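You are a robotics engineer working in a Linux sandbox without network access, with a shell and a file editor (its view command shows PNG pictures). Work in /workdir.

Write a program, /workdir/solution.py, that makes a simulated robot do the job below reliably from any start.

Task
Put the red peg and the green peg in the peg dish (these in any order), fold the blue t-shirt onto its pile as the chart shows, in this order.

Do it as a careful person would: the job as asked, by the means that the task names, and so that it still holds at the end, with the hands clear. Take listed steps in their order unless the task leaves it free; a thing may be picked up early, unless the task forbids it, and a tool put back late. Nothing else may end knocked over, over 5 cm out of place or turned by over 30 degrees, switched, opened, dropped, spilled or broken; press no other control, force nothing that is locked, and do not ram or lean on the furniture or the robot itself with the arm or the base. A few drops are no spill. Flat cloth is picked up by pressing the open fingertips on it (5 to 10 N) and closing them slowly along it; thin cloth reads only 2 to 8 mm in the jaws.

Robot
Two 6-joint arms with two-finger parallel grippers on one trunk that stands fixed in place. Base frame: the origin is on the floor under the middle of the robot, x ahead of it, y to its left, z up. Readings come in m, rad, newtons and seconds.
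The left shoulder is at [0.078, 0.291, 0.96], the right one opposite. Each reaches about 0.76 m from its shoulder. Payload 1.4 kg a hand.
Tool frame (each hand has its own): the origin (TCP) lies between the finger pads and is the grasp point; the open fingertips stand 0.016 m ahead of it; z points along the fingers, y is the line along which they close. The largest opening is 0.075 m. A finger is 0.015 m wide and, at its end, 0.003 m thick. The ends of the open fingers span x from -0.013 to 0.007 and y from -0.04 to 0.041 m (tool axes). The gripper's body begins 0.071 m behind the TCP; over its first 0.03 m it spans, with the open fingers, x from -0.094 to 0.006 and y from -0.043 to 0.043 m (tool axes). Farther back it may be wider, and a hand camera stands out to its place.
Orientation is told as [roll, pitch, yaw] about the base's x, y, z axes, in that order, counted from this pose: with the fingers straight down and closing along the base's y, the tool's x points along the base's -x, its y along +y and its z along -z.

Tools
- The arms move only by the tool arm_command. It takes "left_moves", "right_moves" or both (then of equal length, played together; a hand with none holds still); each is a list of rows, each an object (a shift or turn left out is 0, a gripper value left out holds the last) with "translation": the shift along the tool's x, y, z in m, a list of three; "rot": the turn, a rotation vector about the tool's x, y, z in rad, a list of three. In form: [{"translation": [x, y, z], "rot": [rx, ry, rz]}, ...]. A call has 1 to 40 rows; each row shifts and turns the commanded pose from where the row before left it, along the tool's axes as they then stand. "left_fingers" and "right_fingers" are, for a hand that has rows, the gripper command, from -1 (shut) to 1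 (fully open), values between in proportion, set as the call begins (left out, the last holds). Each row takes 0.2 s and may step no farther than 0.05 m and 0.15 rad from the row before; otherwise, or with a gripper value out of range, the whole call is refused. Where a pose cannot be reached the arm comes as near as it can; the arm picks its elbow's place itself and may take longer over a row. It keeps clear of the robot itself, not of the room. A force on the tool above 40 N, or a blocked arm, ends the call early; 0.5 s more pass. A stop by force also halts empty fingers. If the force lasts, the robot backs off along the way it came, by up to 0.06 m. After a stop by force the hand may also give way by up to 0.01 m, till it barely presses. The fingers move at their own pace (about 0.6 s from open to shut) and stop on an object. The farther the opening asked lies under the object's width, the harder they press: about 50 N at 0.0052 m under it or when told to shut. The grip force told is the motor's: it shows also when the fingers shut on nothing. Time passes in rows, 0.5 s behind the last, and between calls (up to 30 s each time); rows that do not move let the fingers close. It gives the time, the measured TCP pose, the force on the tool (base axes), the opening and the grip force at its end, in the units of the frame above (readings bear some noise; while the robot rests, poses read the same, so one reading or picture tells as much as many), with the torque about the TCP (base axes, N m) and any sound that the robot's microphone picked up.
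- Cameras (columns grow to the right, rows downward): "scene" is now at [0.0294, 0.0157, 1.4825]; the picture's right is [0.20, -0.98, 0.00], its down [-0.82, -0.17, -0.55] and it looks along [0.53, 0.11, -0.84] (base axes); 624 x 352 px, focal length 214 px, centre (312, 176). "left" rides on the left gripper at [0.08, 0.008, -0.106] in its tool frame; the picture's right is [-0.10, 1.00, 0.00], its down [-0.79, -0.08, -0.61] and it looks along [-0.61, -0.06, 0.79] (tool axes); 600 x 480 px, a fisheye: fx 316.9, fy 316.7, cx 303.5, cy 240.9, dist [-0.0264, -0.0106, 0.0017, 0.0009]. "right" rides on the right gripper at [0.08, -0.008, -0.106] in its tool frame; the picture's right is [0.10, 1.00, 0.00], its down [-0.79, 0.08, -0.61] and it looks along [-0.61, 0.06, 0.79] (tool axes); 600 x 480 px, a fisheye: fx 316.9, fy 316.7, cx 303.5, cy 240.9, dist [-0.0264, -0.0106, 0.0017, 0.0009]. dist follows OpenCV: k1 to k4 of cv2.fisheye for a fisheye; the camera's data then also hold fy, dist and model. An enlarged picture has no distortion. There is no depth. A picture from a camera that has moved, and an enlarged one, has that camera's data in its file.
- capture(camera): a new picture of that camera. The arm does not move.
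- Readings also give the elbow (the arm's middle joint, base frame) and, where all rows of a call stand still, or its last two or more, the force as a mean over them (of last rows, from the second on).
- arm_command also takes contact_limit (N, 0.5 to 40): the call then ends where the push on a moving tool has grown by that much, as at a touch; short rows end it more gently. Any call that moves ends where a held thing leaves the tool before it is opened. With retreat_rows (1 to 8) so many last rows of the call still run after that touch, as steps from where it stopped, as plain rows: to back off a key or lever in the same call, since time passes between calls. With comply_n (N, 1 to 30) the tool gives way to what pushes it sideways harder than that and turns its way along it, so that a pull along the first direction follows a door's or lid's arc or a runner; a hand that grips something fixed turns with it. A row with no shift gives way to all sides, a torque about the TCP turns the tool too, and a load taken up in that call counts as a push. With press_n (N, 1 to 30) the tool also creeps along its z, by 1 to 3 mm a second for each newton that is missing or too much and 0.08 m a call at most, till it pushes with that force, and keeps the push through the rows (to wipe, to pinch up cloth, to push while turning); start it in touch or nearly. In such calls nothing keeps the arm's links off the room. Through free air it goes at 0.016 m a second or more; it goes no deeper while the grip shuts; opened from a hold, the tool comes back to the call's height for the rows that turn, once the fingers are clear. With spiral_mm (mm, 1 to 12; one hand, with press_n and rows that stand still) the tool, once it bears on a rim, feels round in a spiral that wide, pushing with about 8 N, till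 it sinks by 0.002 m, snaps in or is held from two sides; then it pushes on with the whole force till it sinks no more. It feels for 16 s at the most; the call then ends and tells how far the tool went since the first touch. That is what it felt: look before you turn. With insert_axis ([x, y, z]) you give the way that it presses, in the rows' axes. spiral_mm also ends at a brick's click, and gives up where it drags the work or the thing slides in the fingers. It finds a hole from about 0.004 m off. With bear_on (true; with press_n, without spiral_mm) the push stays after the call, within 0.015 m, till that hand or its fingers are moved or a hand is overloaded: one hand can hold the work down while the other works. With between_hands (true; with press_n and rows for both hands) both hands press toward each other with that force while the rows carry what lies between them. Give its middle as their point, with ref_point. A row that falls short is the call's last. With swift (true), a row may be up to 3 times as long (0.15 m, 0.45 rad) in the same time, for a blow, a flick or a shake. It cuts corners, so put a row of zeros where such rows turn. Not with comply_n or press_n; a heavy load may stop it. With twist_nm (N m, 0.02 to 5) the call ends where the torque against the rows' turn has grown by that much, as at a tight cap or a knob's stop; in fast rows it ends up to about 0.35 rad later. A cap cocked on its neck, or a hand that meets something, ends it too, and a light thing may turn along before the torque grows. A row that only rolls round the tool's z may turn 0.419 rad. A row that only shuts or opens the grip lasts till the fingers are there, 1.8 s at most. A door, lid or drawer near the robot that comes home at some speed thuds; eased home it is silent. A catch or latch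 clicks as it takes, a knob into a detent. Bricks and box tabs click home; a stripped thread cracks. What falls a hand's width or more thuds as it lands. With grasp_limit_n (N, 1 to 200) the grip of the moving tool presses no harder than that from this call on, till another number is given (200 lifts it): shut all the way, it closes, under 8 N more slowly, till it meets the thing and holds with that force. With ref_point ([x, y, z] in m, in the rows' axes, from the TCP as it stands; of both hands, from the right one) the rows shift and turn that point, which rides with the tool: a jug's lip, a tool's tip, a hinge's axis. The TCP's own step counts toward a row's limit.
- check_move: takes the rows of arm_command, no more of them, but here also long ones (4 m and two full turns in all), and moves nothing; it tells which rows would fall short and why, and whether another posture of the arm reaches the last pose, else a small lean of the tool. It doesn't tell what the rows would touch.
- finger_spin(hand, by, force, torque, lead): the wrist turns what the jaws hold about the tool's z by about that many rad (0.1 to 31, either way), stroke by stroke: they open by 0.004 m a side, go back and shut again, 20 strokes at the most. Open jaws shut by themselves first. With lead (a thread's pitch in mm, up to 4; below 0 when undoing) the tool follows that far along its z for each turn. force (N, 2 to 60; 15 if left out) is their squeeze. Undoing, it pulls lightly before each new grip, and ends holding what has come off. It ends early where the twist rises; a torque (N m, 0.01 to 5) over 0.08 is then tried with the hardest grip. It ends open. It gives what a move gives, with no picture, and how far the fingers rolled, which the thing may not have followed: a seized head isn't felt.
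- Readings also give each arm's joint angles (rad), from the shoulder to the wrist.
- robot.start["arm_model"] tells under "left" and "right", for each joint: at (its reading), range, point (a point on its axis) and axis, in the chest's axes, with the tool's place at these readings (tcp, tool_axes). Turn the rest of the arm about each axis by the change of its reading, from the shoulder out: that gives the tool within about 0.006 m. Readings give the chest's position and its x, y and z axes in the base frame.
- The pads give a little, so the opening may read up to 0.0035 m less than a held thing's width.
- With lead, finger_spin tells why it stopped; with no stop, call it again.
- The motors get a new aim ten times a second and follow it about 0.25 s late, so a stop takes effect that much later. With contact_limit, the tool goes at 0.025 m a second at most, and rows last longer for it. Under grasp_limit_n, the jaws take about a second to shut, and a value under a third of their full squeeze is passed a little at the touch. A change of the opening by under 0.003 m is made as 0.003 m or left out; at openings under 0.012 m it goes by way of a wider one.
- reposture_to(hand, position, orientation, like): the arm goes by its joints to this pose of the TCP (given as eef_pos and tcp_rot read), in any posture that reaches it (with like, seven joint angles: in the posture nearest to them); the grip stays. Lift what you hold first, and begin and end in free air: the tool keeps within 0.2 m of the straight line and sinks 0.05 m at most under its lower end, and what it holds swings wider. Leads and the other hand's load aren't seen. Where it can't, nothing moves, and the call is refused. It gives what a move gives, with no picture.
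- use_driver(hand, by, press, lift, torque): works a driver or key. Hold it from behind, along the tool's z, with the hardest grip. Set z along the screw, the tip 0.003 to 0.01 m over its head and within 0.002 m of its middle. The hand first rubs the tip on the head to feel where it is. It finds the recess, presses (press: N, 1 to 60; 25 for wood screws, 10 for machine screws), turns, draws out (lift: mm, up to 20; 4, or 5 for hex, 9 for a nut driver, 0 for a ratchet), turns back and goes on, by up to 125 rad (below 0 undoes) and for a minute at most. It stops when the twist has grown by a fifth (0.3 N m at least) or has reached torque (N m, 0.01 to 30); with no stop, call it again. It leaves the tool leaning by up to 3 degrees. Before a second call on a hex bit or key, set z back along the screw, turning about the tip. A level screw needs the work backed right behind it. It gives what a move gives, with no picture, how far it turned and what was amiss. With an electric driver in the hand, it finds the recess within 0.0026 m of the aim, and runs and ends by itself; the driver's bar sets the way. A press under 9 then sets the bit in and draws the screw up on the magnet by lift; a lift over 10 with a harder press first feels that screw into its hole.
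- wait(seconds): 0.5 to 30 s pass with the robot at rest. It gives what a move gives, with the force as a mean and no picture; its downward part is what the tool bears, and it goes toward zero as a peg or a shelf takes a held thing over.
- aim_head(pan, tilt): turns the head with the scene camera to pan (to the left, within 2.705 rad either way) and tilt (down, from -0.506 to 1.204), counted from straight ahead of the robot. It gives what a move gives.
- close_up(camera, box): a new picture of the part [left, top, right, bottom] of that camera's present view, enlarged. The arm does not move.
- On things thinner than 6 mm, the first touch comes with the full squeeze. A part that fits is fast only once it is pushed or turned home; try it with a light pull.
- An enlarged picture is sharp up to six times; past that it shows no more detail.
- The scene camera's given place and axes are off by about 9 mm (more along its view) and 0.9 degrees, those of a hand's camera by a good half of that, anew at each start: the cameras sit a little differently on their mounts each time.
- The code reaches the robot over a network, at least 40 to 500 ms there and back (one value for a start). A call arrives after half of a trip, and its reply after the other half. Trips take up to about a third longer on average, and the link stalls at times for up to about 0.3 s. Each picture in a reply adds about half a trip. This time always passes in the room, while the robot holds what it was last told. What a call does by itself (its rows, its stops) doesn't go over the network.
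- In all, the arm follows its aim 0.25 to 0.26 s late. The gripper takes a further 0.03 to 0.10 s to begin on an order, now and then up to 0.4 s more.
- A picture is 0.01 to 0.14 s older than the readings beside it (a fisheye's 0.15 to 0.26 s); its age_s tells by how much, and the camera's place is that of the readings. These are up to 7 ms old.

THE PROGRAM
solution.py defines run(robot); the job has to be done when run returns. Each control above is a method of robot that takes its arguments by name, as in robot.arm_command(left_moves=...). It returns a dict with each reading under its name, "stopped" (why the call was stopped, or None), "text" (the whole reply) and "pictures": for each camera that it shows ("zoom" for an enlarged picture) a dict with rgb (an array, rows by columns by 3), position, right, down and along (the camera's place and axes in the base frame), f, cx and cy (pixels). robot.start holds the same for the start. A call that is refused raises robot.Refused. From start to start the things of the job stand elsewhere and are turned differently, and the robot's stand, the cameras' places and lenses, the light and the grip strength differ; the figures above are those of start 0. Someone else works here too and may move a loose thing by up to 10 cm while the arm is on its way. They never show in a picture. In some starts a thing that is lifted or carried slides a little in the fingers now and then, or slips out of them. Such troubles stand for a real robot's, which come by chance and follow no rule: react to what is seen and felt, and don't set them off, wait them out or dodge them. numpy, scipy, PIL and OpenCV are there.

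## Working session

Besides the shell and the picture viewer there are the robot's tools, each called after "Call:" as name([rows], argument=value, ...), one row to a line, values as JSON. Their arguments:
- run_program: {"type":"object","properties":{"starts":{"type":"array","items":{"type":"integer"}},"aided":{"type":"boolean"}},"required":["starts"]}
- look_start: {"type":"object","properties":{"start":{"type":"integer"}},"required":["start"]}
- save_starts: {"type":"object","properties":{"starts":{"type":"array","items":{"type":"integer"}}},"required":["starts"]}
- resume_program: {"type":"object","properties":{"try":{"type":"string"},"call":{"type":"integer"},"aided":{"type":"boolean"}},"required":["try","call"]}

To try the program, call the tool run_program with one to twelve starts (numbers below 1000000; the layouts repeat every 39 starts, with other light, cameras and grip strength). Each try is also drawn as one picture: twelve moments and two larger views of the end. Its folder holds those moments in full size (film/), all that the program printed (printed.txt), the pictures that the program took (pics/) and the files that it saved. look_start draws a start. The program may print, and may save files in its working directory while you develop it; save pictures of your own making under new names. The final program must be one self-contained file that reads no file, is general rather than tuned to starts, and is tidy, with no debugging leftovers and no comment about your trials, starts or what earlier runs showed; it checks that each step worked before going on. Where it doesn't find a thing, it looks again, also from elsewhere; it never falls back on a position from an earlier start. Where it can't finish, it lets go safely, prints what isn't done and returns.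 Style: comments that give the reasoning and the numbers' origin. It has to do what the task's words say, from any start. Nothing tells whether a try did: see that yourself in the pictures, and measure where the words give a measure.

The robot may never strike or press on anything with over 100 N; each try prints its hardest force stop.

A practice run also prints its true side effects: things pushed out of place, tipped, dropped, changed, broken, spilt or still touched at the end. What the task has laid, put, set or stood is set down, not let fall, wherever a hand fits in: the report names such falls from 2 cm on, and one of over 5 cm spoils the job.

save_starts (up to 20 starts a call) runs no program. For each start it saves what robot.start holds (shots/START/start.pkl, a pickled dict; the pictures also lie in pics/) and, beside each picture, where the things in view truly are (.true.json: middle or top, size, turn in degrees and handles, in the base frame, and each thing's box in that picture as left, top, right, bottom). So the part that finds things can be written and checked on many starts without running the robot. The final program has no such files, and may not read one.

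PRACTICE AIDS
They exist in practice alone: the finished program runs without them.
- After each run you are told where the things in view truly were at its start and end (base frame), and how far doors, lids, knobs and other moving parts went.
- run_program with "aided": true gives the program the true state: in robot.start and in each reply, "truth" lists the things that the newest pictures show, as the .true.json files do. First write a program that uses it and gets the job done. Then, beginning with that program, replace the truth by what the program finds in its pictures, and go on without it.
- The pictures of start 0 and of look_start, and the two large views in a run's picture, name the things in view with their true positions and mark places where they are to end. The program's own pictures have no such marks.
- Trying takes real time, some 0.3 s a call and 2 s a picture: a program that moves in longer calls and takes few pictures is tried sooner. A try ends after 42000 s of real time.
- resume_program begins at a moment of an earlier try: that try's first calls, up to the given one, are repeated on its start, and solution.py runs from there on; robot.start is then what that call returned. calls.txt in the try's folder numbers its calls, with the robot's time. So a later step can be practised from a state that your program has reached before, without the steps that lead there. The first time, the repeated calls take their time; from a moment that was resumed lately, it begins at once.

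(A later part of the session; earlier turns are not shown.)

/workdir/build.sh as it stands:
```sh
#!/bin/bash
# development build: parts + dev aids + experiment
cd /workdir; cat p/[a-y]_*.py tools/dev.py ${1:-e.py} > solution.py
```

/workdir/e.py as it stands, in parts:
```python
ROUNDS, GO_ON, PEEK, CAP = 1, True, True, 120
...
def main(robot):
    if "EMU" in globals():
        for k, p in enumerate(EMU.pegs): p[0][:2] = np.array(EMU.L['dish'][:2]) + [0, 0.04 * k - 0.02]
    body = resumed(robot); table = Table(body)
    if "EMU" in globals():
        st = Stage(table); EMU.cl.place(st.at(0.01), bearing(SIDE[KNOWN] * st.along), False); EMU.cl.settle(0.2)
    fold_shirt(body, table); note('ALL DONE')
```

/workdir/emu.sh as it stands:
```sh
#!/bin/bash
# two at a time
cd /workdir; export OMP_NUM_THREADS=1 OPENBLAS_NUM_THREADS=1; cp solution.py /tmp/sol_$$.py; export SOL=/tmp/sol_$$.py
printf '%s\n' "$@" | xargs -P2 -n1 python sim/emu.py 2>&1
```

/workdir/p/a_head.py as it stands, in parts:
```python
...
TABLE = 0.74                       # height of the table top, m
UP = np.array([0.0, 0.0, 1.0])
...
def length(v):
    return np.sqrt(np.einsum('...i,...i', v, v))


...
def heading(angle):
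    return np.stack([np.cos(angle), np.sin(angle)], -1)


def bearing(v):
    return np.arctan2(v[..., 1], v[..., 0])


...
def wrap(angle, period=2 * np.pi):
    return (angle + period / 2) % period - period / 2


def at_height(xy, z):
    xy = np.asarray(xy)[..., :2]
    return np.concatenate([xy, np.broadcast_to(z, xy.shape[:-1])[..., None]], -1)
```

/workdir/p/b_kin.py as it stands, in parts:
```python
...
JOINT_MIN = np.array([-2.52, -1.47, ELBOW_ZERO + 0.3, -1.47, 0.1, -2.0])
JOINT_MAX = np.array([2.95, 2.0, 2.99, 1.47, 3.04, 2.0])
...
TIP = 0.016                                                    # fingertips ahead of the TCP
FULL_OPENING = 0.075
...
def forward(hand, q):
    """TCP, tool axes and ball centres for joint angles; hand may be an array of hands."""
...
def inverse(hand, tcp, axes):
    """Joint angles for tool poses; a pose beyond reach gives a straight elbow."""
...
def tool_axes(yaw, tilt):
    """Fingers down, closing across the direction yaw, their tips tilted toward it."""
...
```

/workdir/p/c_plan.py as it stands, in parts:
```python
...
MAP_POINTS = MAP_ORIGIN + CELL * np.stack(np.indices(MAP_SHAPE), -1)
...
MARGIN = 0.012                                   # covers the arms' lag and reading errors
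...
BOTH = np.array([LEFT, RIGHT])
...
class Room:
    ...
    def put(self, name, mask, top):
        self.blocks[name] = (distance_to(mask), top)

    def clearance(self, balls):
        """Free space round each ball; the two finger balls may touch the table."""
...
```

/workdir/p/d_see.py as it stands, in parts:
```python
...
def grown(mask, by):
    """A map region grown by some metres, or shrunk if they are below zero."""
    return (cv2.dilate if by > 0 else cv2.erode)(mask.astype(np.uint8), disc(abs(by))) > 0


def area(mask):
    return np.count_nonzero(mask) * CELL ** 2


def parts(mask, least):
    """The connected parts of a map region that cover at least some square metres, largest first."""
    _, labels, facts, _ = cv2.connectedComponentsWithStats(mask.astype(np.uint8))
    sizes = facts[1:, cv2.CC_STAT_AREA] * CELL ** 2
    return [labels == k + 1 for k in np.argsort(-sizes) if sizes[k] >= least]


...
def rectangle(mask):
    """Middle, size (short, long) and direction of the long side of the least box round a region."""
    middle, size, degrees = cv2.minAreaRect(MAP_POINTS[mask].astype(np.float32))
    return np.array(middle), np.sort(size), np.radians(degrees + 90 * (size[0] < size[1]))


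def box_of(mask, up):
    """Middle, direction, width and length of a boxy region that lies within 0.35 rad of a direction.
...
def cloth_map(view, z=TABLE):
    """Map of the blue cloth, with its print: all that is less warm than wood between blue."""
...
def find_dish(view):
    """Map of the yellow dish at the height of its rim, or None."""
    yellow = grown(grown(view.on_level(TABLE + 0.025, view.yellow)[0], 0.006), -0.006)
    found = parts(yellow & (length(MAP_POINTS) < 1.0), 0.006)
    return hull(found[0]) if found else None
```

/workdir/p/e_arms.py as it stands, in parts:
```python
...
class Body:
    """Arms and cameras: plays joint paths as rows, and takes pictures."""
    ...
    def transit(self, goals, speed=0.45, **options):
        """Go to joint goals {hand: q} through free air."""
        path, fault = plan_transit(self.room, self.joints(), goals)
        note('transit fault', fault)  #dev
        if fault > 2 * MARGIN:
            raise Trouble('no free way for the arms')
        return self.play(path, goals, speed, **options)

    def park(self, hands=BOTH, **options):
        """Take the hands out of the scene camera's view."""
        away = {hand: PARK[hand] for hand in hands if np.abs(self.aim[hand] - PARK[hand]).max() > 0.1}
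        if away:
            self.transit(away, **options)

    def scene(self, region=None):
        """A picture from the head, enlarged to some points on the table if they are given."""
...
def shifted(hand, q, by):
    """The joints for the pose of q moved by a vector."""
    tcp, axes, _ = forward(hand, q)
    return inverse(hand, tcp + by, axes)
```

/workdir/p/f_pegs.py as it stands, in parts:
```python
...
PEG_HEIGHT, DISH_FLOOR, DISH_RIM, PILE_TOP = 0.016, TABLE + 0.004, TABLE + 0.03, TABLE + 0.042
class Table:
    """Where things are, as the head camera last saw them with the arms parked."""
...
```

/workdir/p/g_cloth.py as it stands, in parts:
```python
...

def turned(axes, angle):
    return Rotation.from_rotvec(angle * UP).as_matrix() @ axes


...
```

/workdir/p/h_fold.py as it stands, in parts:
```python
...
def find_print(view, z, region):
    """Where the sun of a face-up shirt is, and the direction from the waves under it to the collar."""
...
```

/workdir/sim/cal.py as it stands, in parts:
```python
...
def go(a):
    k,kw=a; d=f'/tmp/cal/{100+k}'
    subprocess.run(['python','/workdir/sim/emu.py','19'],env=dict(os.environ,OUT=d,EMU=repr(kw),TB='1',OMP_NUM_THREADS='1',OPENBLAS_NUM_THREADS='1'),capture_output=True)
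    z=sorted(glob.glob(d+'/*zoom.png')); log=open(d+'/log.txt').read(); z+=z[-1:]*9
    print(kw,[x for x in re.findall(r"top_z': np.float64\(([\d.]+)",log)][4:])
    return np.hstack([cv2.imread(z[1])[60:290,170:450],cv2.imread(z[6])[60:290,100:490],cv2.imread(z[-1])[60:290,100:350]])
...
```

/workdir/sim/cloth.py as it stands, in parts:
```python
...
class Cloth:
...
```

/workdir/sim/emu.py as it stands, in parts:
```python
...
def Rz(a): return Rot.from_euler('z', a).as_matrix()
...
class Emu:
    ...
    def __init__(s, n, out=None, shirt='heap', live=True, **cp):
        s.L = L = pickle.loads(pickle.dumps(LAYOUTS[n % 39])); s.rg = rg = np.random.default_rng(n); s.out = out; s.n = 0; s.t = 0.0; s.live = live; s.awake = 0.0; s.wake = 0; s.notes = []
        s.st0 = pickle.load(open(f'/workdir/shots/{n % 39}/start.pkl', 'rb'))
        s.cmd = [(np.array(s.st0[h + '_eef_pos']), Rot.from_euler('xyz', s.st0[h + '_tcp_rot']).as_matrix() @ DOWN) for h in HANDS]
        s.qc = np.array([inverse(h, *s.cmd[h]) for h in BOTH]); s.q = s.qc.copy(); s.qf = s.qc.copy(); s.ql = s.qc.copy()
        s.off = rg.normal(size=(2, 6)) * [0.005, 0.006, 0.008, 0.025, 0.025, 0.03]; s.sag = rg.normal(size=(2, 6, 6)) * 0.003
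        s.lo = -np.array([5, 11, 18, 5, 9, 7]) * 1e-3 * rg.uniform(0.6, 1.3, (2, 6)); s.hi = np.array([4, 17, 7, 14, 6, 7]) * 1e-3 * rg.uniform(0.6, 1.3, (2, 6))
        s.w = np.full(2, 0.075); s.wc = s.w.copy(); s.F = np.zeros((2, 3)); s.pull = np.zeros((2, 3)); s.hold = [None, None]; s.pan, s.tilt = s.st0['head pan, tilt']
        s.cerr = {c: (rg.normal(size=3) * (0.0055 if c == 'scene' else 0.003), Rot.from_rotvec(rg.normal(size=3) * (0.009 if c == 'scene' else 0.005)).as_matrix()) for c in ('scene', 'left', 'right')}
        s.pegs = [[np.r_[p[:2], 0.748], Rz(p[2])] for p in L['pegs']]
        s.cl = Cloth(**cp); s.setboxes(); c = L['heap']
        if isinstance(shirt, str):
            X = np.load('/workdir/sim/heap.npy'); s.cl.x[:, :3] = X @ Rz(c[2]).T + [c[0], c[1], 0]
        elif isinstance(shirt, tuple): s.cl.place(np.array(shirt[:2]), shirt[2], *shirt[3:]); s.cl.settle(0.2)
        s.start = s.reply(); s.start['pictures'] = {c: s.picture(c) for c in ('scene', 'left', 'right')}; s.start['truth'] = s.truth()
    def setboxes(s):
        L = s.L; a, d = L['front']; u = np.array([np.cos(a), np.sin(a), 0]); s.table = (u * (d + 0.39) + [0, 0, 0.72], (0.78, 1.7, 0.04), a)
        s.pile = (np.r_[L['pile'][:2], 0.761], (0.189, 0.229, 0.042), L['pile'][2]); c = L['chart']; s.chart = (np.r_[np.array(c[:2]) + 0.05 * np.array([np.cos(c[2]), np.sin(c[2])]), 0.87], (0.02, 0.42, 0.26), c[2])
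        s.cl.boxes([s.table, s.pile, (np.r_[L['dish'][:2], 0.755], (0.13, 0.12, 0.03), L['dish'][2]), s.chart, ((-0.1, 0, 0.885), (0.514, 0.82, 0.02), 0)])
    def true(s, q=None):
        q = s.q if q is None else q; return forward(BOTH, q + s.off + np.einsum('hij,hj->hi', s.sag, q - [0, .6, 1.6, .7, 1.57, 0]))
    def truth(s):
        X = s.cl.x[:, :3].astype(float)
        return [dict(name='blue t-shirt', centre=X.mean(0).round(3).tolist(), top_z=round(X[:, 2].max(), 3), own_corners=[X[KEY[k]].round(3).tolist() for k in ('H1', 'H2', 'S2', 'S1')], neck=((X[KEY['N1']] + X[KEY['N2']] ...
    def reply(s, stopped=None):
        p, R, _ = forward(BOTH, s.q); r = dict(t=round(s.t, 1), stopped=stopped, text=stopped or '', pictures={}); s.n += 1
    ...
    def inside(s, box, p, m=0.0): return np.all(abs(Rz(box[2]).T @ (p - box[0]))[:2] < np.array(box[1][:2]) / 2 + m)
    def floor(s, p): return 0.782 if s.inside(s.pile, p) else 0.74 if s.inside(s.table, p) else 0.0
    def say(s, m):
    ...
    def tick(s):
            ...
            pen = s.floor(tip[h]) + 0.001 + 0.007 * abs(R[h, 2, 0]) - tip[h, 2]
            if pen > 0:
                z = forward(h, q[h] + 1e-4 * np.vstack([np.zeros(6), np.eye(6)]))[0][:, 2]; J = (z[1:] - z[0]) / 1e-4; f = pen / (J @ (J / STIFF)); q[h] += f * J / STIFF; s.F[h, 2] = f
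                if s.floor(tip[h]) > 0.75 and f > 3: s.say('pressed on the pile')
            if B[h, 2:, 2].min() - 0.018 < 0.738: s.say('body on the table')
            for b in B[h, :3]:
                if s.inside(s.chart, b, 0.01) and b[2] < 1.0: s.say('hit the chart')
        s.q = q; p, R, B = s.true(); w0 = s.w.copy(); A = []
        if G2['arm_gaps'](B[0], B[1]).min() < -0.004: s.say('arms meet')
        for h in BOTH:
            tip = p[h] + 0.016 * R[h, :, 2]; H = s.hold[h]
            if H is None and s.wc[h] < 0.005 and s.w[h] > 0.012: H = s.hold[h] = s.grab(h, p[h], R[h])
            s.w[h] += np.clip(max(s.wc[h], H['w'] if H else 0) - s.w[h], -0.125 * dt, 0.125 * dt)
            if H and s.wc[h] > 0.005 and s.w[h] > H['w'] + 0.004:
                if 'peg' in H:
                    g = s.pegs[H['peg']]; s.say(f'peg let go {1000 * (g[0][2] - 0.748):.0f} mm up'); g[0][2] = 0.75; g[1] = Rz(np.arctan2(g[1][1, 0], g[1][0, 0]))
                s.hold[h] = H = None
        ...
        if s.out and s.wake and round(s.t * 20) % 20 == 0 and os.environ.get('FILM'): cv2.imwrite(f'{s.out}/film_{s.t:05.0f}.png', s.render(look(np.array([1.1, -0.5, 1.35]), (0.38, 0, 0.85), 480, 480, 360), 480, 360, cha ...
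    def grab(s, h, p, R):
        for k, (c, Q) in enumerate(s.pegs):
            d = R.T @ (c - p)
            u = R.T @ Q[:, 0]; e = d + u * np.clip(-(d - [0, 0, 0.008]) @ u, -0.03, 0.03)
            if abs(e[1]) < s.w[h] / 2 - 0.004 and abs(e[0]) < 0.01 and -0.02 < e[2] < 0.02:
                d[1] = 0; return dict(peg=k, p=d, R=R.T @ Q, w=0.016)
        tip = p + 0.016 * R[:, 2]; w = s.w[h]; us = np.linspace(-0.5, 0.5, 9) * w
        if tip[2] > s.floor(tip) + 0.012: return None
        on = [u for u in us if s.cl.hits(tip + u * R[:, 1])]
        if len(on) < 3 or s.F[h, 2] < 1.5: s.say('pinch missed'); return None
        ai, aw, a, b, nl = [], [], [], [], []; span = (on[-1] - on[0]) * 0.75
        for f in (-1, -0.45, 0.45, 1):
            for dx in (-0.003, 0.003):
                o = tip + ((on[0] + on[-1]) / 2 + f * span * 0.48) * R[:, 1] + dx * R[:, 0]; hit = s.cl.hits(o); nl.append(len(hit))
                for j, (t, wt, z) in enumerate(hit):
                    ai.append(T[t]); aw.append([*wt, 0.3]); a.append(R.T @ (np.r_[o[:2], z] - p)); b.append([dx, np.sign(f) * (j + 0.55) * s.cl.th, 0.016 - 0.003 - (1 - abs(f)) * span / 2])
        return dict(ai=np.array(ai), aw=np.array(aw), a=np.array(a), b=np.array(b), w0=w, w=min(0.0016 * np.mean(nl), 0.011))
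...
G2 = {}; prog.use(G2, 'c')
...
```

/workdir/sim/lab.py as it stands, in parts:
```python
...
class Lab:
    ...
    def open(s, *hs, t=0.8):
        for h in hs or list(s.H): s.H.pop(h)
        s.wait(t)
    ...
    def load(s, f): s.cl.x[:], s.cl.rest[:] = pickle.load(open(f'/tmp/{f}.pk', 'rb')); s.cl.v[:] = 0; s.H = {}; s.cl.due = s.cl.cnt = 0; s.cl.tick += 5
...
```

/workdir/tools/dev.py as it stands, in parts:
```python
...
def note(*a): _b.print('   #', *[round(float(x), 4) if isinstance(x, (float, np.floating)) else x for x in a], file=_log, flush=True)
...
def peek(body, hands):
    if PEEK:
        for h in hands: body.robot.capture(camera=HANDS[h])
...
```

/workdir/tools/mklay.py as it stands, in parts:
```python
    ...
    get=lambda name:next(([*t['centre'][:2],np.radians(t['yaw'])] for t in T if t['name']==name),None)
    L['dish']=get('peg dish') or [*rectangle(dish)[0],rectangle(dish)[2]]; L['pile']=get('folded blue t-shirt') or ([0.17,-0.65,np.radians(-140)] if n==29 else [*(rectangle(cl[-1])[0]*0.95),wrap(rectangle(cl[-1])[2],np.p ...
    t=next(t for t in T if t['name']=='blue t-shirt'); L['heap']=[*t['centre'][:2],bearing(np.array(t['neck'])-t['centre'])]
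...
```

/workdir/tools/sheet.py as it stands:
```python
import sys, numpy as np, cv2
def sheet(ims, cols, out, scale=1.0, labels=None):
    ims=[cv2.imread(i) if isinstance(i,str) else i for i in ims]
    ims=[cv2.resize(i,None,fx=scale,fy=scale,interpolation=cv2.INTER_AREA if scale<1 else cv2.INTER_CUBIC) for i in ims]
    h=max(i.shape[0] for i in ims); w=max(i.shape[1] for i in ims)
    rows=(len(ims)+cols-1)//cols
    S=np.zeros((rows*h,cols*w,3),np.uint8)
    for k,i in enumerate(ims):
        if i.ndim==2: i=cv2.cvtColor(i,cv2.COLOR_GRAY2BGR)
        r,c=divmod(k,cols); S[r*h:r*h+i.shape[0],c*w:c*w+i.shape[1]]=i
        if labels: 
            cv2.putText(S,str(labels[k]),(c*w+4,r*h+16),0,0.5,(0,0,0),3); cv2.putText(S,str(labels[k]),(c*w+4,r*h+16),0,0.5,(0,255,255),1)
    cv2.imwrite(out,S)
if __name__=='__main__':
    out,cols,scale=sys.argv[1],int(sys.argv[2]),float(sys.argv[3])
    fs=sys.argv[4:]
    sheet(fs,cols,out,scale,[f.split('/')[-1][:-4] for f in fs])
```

```bash
cd /workdir && cat > p/f_push.py <<'E'
# ---------------------------------------------------------------- sliding the pile and the dish
PUSH_GAP = 0.035        # the fingers come down this far from the side, which covers the head camera's error


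def push_pose(room, start, inward, shift, turn):
    """The best hand for a push from a point, with its joints there and its opening, or None.

    The fingertips lead, so that they meet only the lowest part of the thing. Two of them far
    apart keep it from turning; where the hand has to lean sideways they are brought together,
    so that the upper one stays within 0.012 m of the lower.
    """
    lead, lean = (a.ravel() for a in np.meshgrid([-0.25, -0.45, -0.65, 0.7, 0.85], np.linspace(-0.75, 0.75, 11)))
    axes = tool_axes(bearing(inward) + np.pi * (lead < 0), lead)
    axes = Rotation.from_rotvec(np.outer(lean, at_height(inward, 0.0))).as_matrix() @ axes
    opening = np.minimum(FULL_OPENING, 0.012 / (np.abs(np.sin(lean)) + 1e-6))
    tips = at_height(start, TABLE + 0.007) + np.outer(opening / 2 * np.abs(np.sin(lean)), UP)
    ends = np.stack([axes, turned(axes, turn)])
    best = (np.inf, None)
    for hand in BOTH:
        q = inverse(hand, tips + at_height([0 * shift, shift], 0.0)[:, None] - TIP * ends[..., 2], ends)
        spare = np.minimum(q - JOINT_MIN, JOINT_MAX - q).min((0, 2))
        free = room.clearance(forward(hand, q)[2]).min((0, 2))
        cost = np.where((spare > 0.03) & (free > MARGIN / 2), 2 * lean ** 2 + 0.3 * lead ** 2 + np.maximum(0.2 - spare, 0), np.inf)
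        if cost.min() < best[0]:
            best = (cost.min(), (hand, q[0, np.argmin(cost)], opening[np.argmin(cost)]))
    return best[1]


def shove(body, name, size, locate, cost):
    """Slide a box on the table, push by push, to where the cost of its middle and angle is least.

    Each push runs through the box's middle, at a slant that friction at the fingers holds.
    """
    side, slant, way, bend = (a.ravel() for a in np.meshgrid(
        np.arange(4), np.linspace(-SLANT, SLANT, 7), np.geomspace(0.01, 0.2, 12), np.linspace(-1, 1, 5)))
    turn = bend * way / 0.3
    for _ in range(6):
        middle, angle = locate()
        inward, half = heading(angle + side * np.pi / 2), np.array(size)[side % 2] / 2
        ahead = heading(bearing(inward) + slant)
        after = cost(middle + way[:, None] * ahead, angle + turn) + 0.02 * way * (slant ** 2 + bend ** 2)
        block, plan = body.room.blocks.pop(name), None
        for k in np.argsort(after)[:150]:
            if plan or after[k] > cost(middle, angle) - 0.006:
                break
            touch = middle - half[k] / np.cos(slant[k]) * ahead[k]
            shares = np.linspace(0, 1, 5)[:, None]
            track = middle + shares * way[k] * ahead[k] + length(touch - middle) * heading(bearing(touch - middle) + shares[:, 0] * turn[k])
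            start = touch - PUSH_GAP * inward[k]
            pose = push_pose(body.room, start, inward[k], track[-1] - start, turn[k])
            plan = pose and (*pose, start, track, turn[k] * shares[:, 0], inward[k])
            if plan: note('push', name, 'side', side[k], 'slant', slant[k], 'way', way[k], 'turn', turn[k], 'expect', middle + way[k] * ahead[k], np.degrees(angle + turn[k]), 'hand', pose[0], 'opening', pose[2])  #dev
        body.room.blocks[name] = block
        if not plan:
            return cost(middle, angle)
        hand, q, opening, start, track, turns, inward = plan
        body.transit({hand: shifted(hand, q, 0.09 * UP)}, opening=opening)
        del body.room.blocks[name]
        tcp, axes, _ = forward(hand, q)
        back = track[-1] - 0.025 * inward
        tips = at_height([start, start, *(track - 0.005 * inward), back, back], 0.0) - at_height(start, 0.0)
        tips[[0, -1], 2] = 0.04, 0.09
        turns = np.array([turned(axes, a) for a in (0, 0, *turns, turns[-1], turns[-1])])
        track = tcp + TIP * axes[:, 2] + tips - TIP * turns[..., 2]
        body.lead({hand: track[:7]}, turns={hand: turns[:7]}, speed=[0.2, 0.1, 0.06] + [0.1] * 4); peek(body, [hand])
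        body.lead({hand: track[7:]}, turns={hand: turns[7:]}, speed=[0.1, 0.2])
        body.room.blocks[name] = block
        body.park()
    return cost(*locate())


E
cat > e4.py <<'E'
SLANT = 0.5; PEEK = True
def slabs(body, tag):
    note('TRUE', tag, [(t['name'][:6], t['centre'], t.get('turn_deg', t.get('turn'))) for t in body.robot.truth if t['name'] in ('folded blue t-shirt', 'peg dish') and 'centre' in t])
def main(robot):
    body = Body(robot); table = Table(body)
    sun, collar = find_print(body.scene(MAP_POINTS[grown(table.pile, 0.04)][::50]), PILE_TOP - 0.003, grown(table.pile, 0.04)) or (0, heading(-0.8))
    st = dict(up=collar, at=MAP_POINTS[table.pile].mean(0), dish=heading(wrap(rectangle(table.dish)[2], np.pi / 2)))
    def pile():
        view = body.scene(st['at'] + 0.33 * heading(np.arange(8) * np.pi / 4))
        m = min(parts(grown(grown(cloth_map(view, TABLE + 0.025), -0.02), 0.02), 0.01), key=lambda p: length(MAP_POINTS[p].mean(0) - st['at']) + 5 * abs(area(p) - 0.052))
        st['at'], st['up'], w, l = box_of(m, st['up']); body.room.put('pile', m, PILE_TOP)
        note('pile', st['at'], np.degrees(bearing(st['up'])), w, l); slabs(body, 'pile'); return st['at'], bearing(st['up'])
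    def dish():
        m = find_dish(body.scene()); c, st['dish'], w, l = box_of(m, st['dish']); body.room.put('dish', m, DISH_RIM)
        note('dish', c, np.degrees(bearing(st['dish'])), w, l); slabs(body, 'dish'); return c, bearing(st['dish'])
    to = lambda p, a, k=0.1: lambda m, t: length(m - p) + k * np.abs(wrap(t - a))
    home, a = pile(); body.room.put('shirt', table.shirt, TABLE + 0.07)
    for p, t in ((home + [0, -0.12], a), (np.array([max(0.42, home[0] - 0.14), home[1] - 0.01]), 0.15), (home, a)):
        note('GOAL', p, np.degrees(t)); note('left over', shove(body, 'pile', (0.229, 0.189), pile, to(p, t)))
    home, a = dish()
    for p in (home + [0, 0.16], home):
        note('GOAL', p); note('left over', shove(body, 'dish', (0.125, 0.125), dish, to(p, a, 0.03)))
    note('ALL DONE')
E
python - <<'E'
import json
for t in json.load(open('/workdir/shots/19/pics/000_scene.true.json'))['things']: print({k:v for k,v in t.items() if k!='box'})
E
sed -i 's/^def turned(axes, angle):/def turned(axes, angle):/' p/g_cloth.py
python - <<'E'
s=open('/workdir/sim/emu.py').read()
# crude pile and dish pushing, enough to exercise the logic
if 'def pushed' not in s:
    s=s.replace("    def grab(s, h, p, R):","""    def pushed(s, p, R):
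        for key, half, c2 in (('pile', np.array([0.0945, 0.1145]), 0.0064), ('dish', np.array([0.065, 0.06]), 0.003)):
            b = s.L[key]; moved = False
            for it in range(6):
                for h in BOTH:
                    for g in (-1, 1):
                        t = p[h] + R[h] @ [0, g * s.w[h] / 2, 0.016]; Q = Rz(b[2])[:2, :2]; l = Q.T @ (t[:2] - b[:2]); pen = half + 0.004 - abs(l); k = np.argmin(pen)
                        if t[2] > 0.772 or pen.min() <= 0 or pen.min() > 0.02 or (key == 'dish' and s.w[h] < 0.05 and s.hold[h]): continue
                        n = -np.sign(l[k]) * Q[:, k]; v = t[:2] - s.lasttip[h, int(g > 0)]; r = t[:2] - b[:2]; rp = np.array([-r[1], r[0]]); M = np.eye(2) + np.outer(rp, rp) / c2
                        f = np.linalg.solve(M, v * pen[k] / (v @ n)) if it == 0 and v @ n > 0.5 * np.linalg.norm(v) + 1e-9 else n * pen[k] / (n @ M @ n)
                        if key == 'pile':
                            X = s.cl.x; on = s.inside(s.pile, X[:, :3].mean(0)) and X[:, 2].mean() > 0.78
                            if on: X[:, :2] = (X[:, :2] - b[:2]) @ Rz(rp @ f / c2)[:2, :2].T + b[:2] + f
                        else:
                            for g_ in s.pegs:
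                                if np.linalg.norm(g_[0][:2] - b[:2]) < 0.06: g_[0][:2] += f
                        b[0] += f[0]; b[1] += f[1]; b[2] += rp @ f / c2; moved = True
            if moved: s.setboxes()
        s.lasttip = np.array([[(p[h] + R[h] @ [0, g * s.w[h] / 2, 0.016])[:2] for g in (-1, 1)] for h in BOTH])
    def grab(s, h, p, R):""")
    s=s.replace("        if G2['arm_gaps'](B[0], B[1]).min()","        s.pushed(p, R)\n        if G2['arm_gaps'](B[0], B[1]).min()")
    s=s.replace("s.cl = Cloth(**cp); s.setboxes()","s.lasttip = np.zeros((2, 2, 2)); s.cl = Cloth(**cp); s.setboxes()")
    s=s.replace("    def floor(s, p): return 0.782 if s.inside(s.pile, p) else","    def floor(s, p): return 0.782 if s.inside(s.pile, p, -0.012) else")
    s=s.replace(".round(3).tolist())]\n",".round(3).tolist())] + [dict(name=n, centre=np.round(s.L[k][:2], 3).tolist(), turn_deg=round(np.degrees(s.L[k][2]))) for n, k in (('folded blue t-shirt', 'pile'), ('peg dish', 'dish'))]\n")
    open('/workdir/sim/emu.py','w').write(s)
E
./build.sh e4.py && ./emu.sh 19 28; grep -h "# push\|# pile\|GOAL\|left over\|TRUE\|# dish" /tmp/emu/28/log.txt | cut -c1-200
```

```text
{'name': 'peg', 'centre': [0.386, 0.204, 0.748], 'size': [0.072, 0.017, 0.016], 'yaw': 125.0, 'tilt': 0, 'foot_top_z': [0.74, 0.756]}
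{'name': 'peg dish', 'top': [0.48, 0.33, 0.744], 'size': [0.122, 0.112], 'yaw': -90.0}
{'name': 'peg', 'centre': [0.357, -0.207, 0.748], 'size': [0.072, 0.017, 0.016], 'yaw': -14.0, 'tilt': 0, 'foot_top_z': [0.74, 0.756]}
{'name': 'blue t-shirt', 'centre': [0.456, 0.001, 0.766], 'corners': [[0.364, 0.073, 0.745], [0.371, -0.051, 0.771], [0.519, -0.118, 0.747], [0.525, 0.093, 0.748]], 'top_z': 0.813, 'own_corners': [[0.471, -0.011, 0.741], [0.458, 0.055, 0.741], [0.45, 0.096, 0.745], [0.494, -0.09, 0.741]], 'lies_open': 0.24, 'neck': [0.495, 0.11, 0.741]}
{'name': 'folded blue t-shirt', 'centre': [0.475, -0.41, 0.771], 'size': [0.189, 0.229, 0.021], 'yaw': -120.0, 'tilt': 0, 'foot_top_z': [0.761, 0.782]}
{'name': 'folded blue t-shirt', 'centre': [0.479, -0.418, 0.75], 'size': [0.189, 0.229, 0.021], 'yaw': -122.0, 'tilt': 0, 'foot_top_z': [0.738, 0.762]}
{'name': 'peg dish', 'centre': [0.48, 0.33, 0.755], 'size': [0.13, 0.12, 0.03], 'yaw': -90.0, 'tilt': 0, 'foot_top_z': [0.74, 0.77]}
28 t=48 awake 0 calls 37 real 6 [] pegs [250, 658] 
19 t=134 awake 0 calls 103 real 11 [] pegs [337, 740] 
   # pile [ 0.632 -0.376] 7.6031 0.2104 0.2532
   # TRUE pile [('folded', [0.646, -0.37], -81), ('peg di', [0.53, 0.38], -90)]
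   # GOAL [ 0.632 -0.496] 7.6031
   # pile [ 0.632 -0.375] 7.6031 0.2102 0.2531
   # TRUE pile [('folded', [0.646, -0.37], -81), ('peg di', [0.53, 0.38], -90)]
   # push pile side 3 slant -0.1667 way 0.116 turn 0.0 expect [ 0.628 -0.491] 7.6031 hand 1 opening 0.0406
   # pile [ 0.629 -0.488] 8.749 0.2164 0.2509
   # TRUE pile [('folded', [0.644, -0.484], -81), ('peg di', [0.53, 0.38], -90)]
   # push pile side 3 slant 0.3333 way 0.01 turn -0.0167 expect [ 0.634 -0.497] 7.7941 hand 1 opening 0.075
   # pile [ 0.631 -0.491] 9.3219 0.2167 0.2506
   # TRUE pile [('folded', [0.646, -0.488], -81), ('peg di', [0.53, 0.38], -90)]
   # left over 0.0075
   # GOAL [ 0.492 -0.386] 8.5944
   # pile [ 0.631 -0.491] 9.3219 0.2166 0.2507
   # TRUE pile [('folded', [0.646, -0.488], -81), ('peg di', [0.53, 0.38], -90)]
   # left over 0.1756
   # GOAL [ 0.632 -0.376] 7.6031
   # pile [ 0.631 -0.491] 9.3219 0.2166 0.2508
   # TRUE pile [('folded', [0.646, -0.488], -81), ('peg di', [0.53, 0.38], -90)]
   # left over 0.1188
   # dish [0.517 0.376] -2.8648 0.1442 0.1378
   # TRUE dish [('folded', [0.646, -0.488], -81), ('peg di', [0.53, 0.38], -90)]
   # GOAL [0.517 0.536]
   # dish [0.518 0.377] -2.2918 0.143 0.137
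   # TRUE dish [('folded', [0.646, -0.488], -81), ('peg di', [0.53, 0.38], -90)]
   # push dish side 1 slant 0.0 way 0.1523 turn 0.0 expect [0.524 0.529] -2.2918 hand 0 opening 0.075
   # dish [0.522 0.537] -2.8648 0.1515 0.1364
   # TRUE dish [('folded', [0.646, -0.488], -81), ('peg di', [0.533, 0.539], -90)]
   # left over 0.0046
   # GOAL [0.517 0.376]
   # dish [0.522 0.537] -2.2918 0.1505 0.1367
   # TRUE dish [('folded', [0.646, -0.488], -81), ('peg di', [0.533, 0.539], -90)]
   # push dish side 3 slant 0.3333 way 0.1523 turn 0.0 expect [0.566 0.391] -2.2918 hand 0 opening 0.0176
   # dish [0.566 0.39 ] 2.8648 0.1439 0.1378
   # TRUE dish [('folded', [0.646, -0.488], -81), ('peg di', [0.577, 0.394], -90)]
   # left over 0.0535
```

```bash
cd /workdir; ls; wc -l p/*.py tools/*.py e*.py sim/*.py; cat build.sh emu.sh rep.sh
```

```text
build.sh
e.py
e1.py
e2.py
e3.py
e4.py
emu.sh
p
pics
rep.sh
runs
shots
sim
solution.py
src
start0
tools
view
    49 p/a_head.py
    82 p/b_kin.py
   170 p/c_plan.py
   187 p/d_see.py
   179 p/e_arms.py
   135 p/f_pegs.py
    71 p/f_push.py
   135 p/g_cloth.py
   365 p/h_fold.py
    32 tools/coll.py
    46 tools/dev.py
    26 tools/fake.py
    22 tools/gapfit.py
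    32 tools/gapfit2.py
    17 tools/held.py
     8 tools/load.py
    20 tools/mklay.py
    16 tools/prog.py
    17 tools/sheet.py
    22 tools/stiff.py
    68 e.py
    44 e1.py
    15 e2.py
    23 e3.py
    23 e4.py
    12 sim/cal.py
    97 sim/cloth.py
    55 sim/draw.py
   191 sim/emu.py
   185 sim/jit.py
    69 sim/lab.py
     8 sim/mkheap.py
    15 sim/t1.py
    11 sim/t10.py
    15 sim/t2.py
    13 sim/t3.py
    17 sim/t4.py
    12 sim/t5.py
    11 sim/t6.py
    11 sim/t7.py
    13 sim/t8.py
    13 sim/t9.py
  2552 total
#!/bin/bash
# development build: parts + dev aids + experiment
cd /workdir; cat p/[a-y]_*.py tools/dev.py ${1:-e.py} > solution.py
#!/bin/bash
# two at a time
cd /workdir; export OMP_NUM_THREADS=1 OPENBLAS_NUM_THREADS=1; cp solution.py /tmp/sol_$$.py; export SOL=/tmp/sol_$$.py
printf '%s\n' "$@" | xargs -P2 -n1 python sim/emu.py 2>&1
#!/bin/bash
# rep.sh dir... : sheet of zooms + key notes
cd /workdir; F=""; for d in "$@"; do [ -d $d/pics ] && F="$F $(ls $d/pics/*zoom.png)" || F="$F $(ls $d/*zoom.png)"; echo "== $d"; grep -h "spread:\|SLIP\|# box\|# stage\|DONE\|corners apart\|print share\|# hung" $d/log.txt | grep -v "note(" | sed 's/   # //' | tr '\n' '|' | cut -c1-${W:-1500}; echo; done
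python tools/sheet.py view/a.png ${C:-6} ${S:-0.45} $F
```

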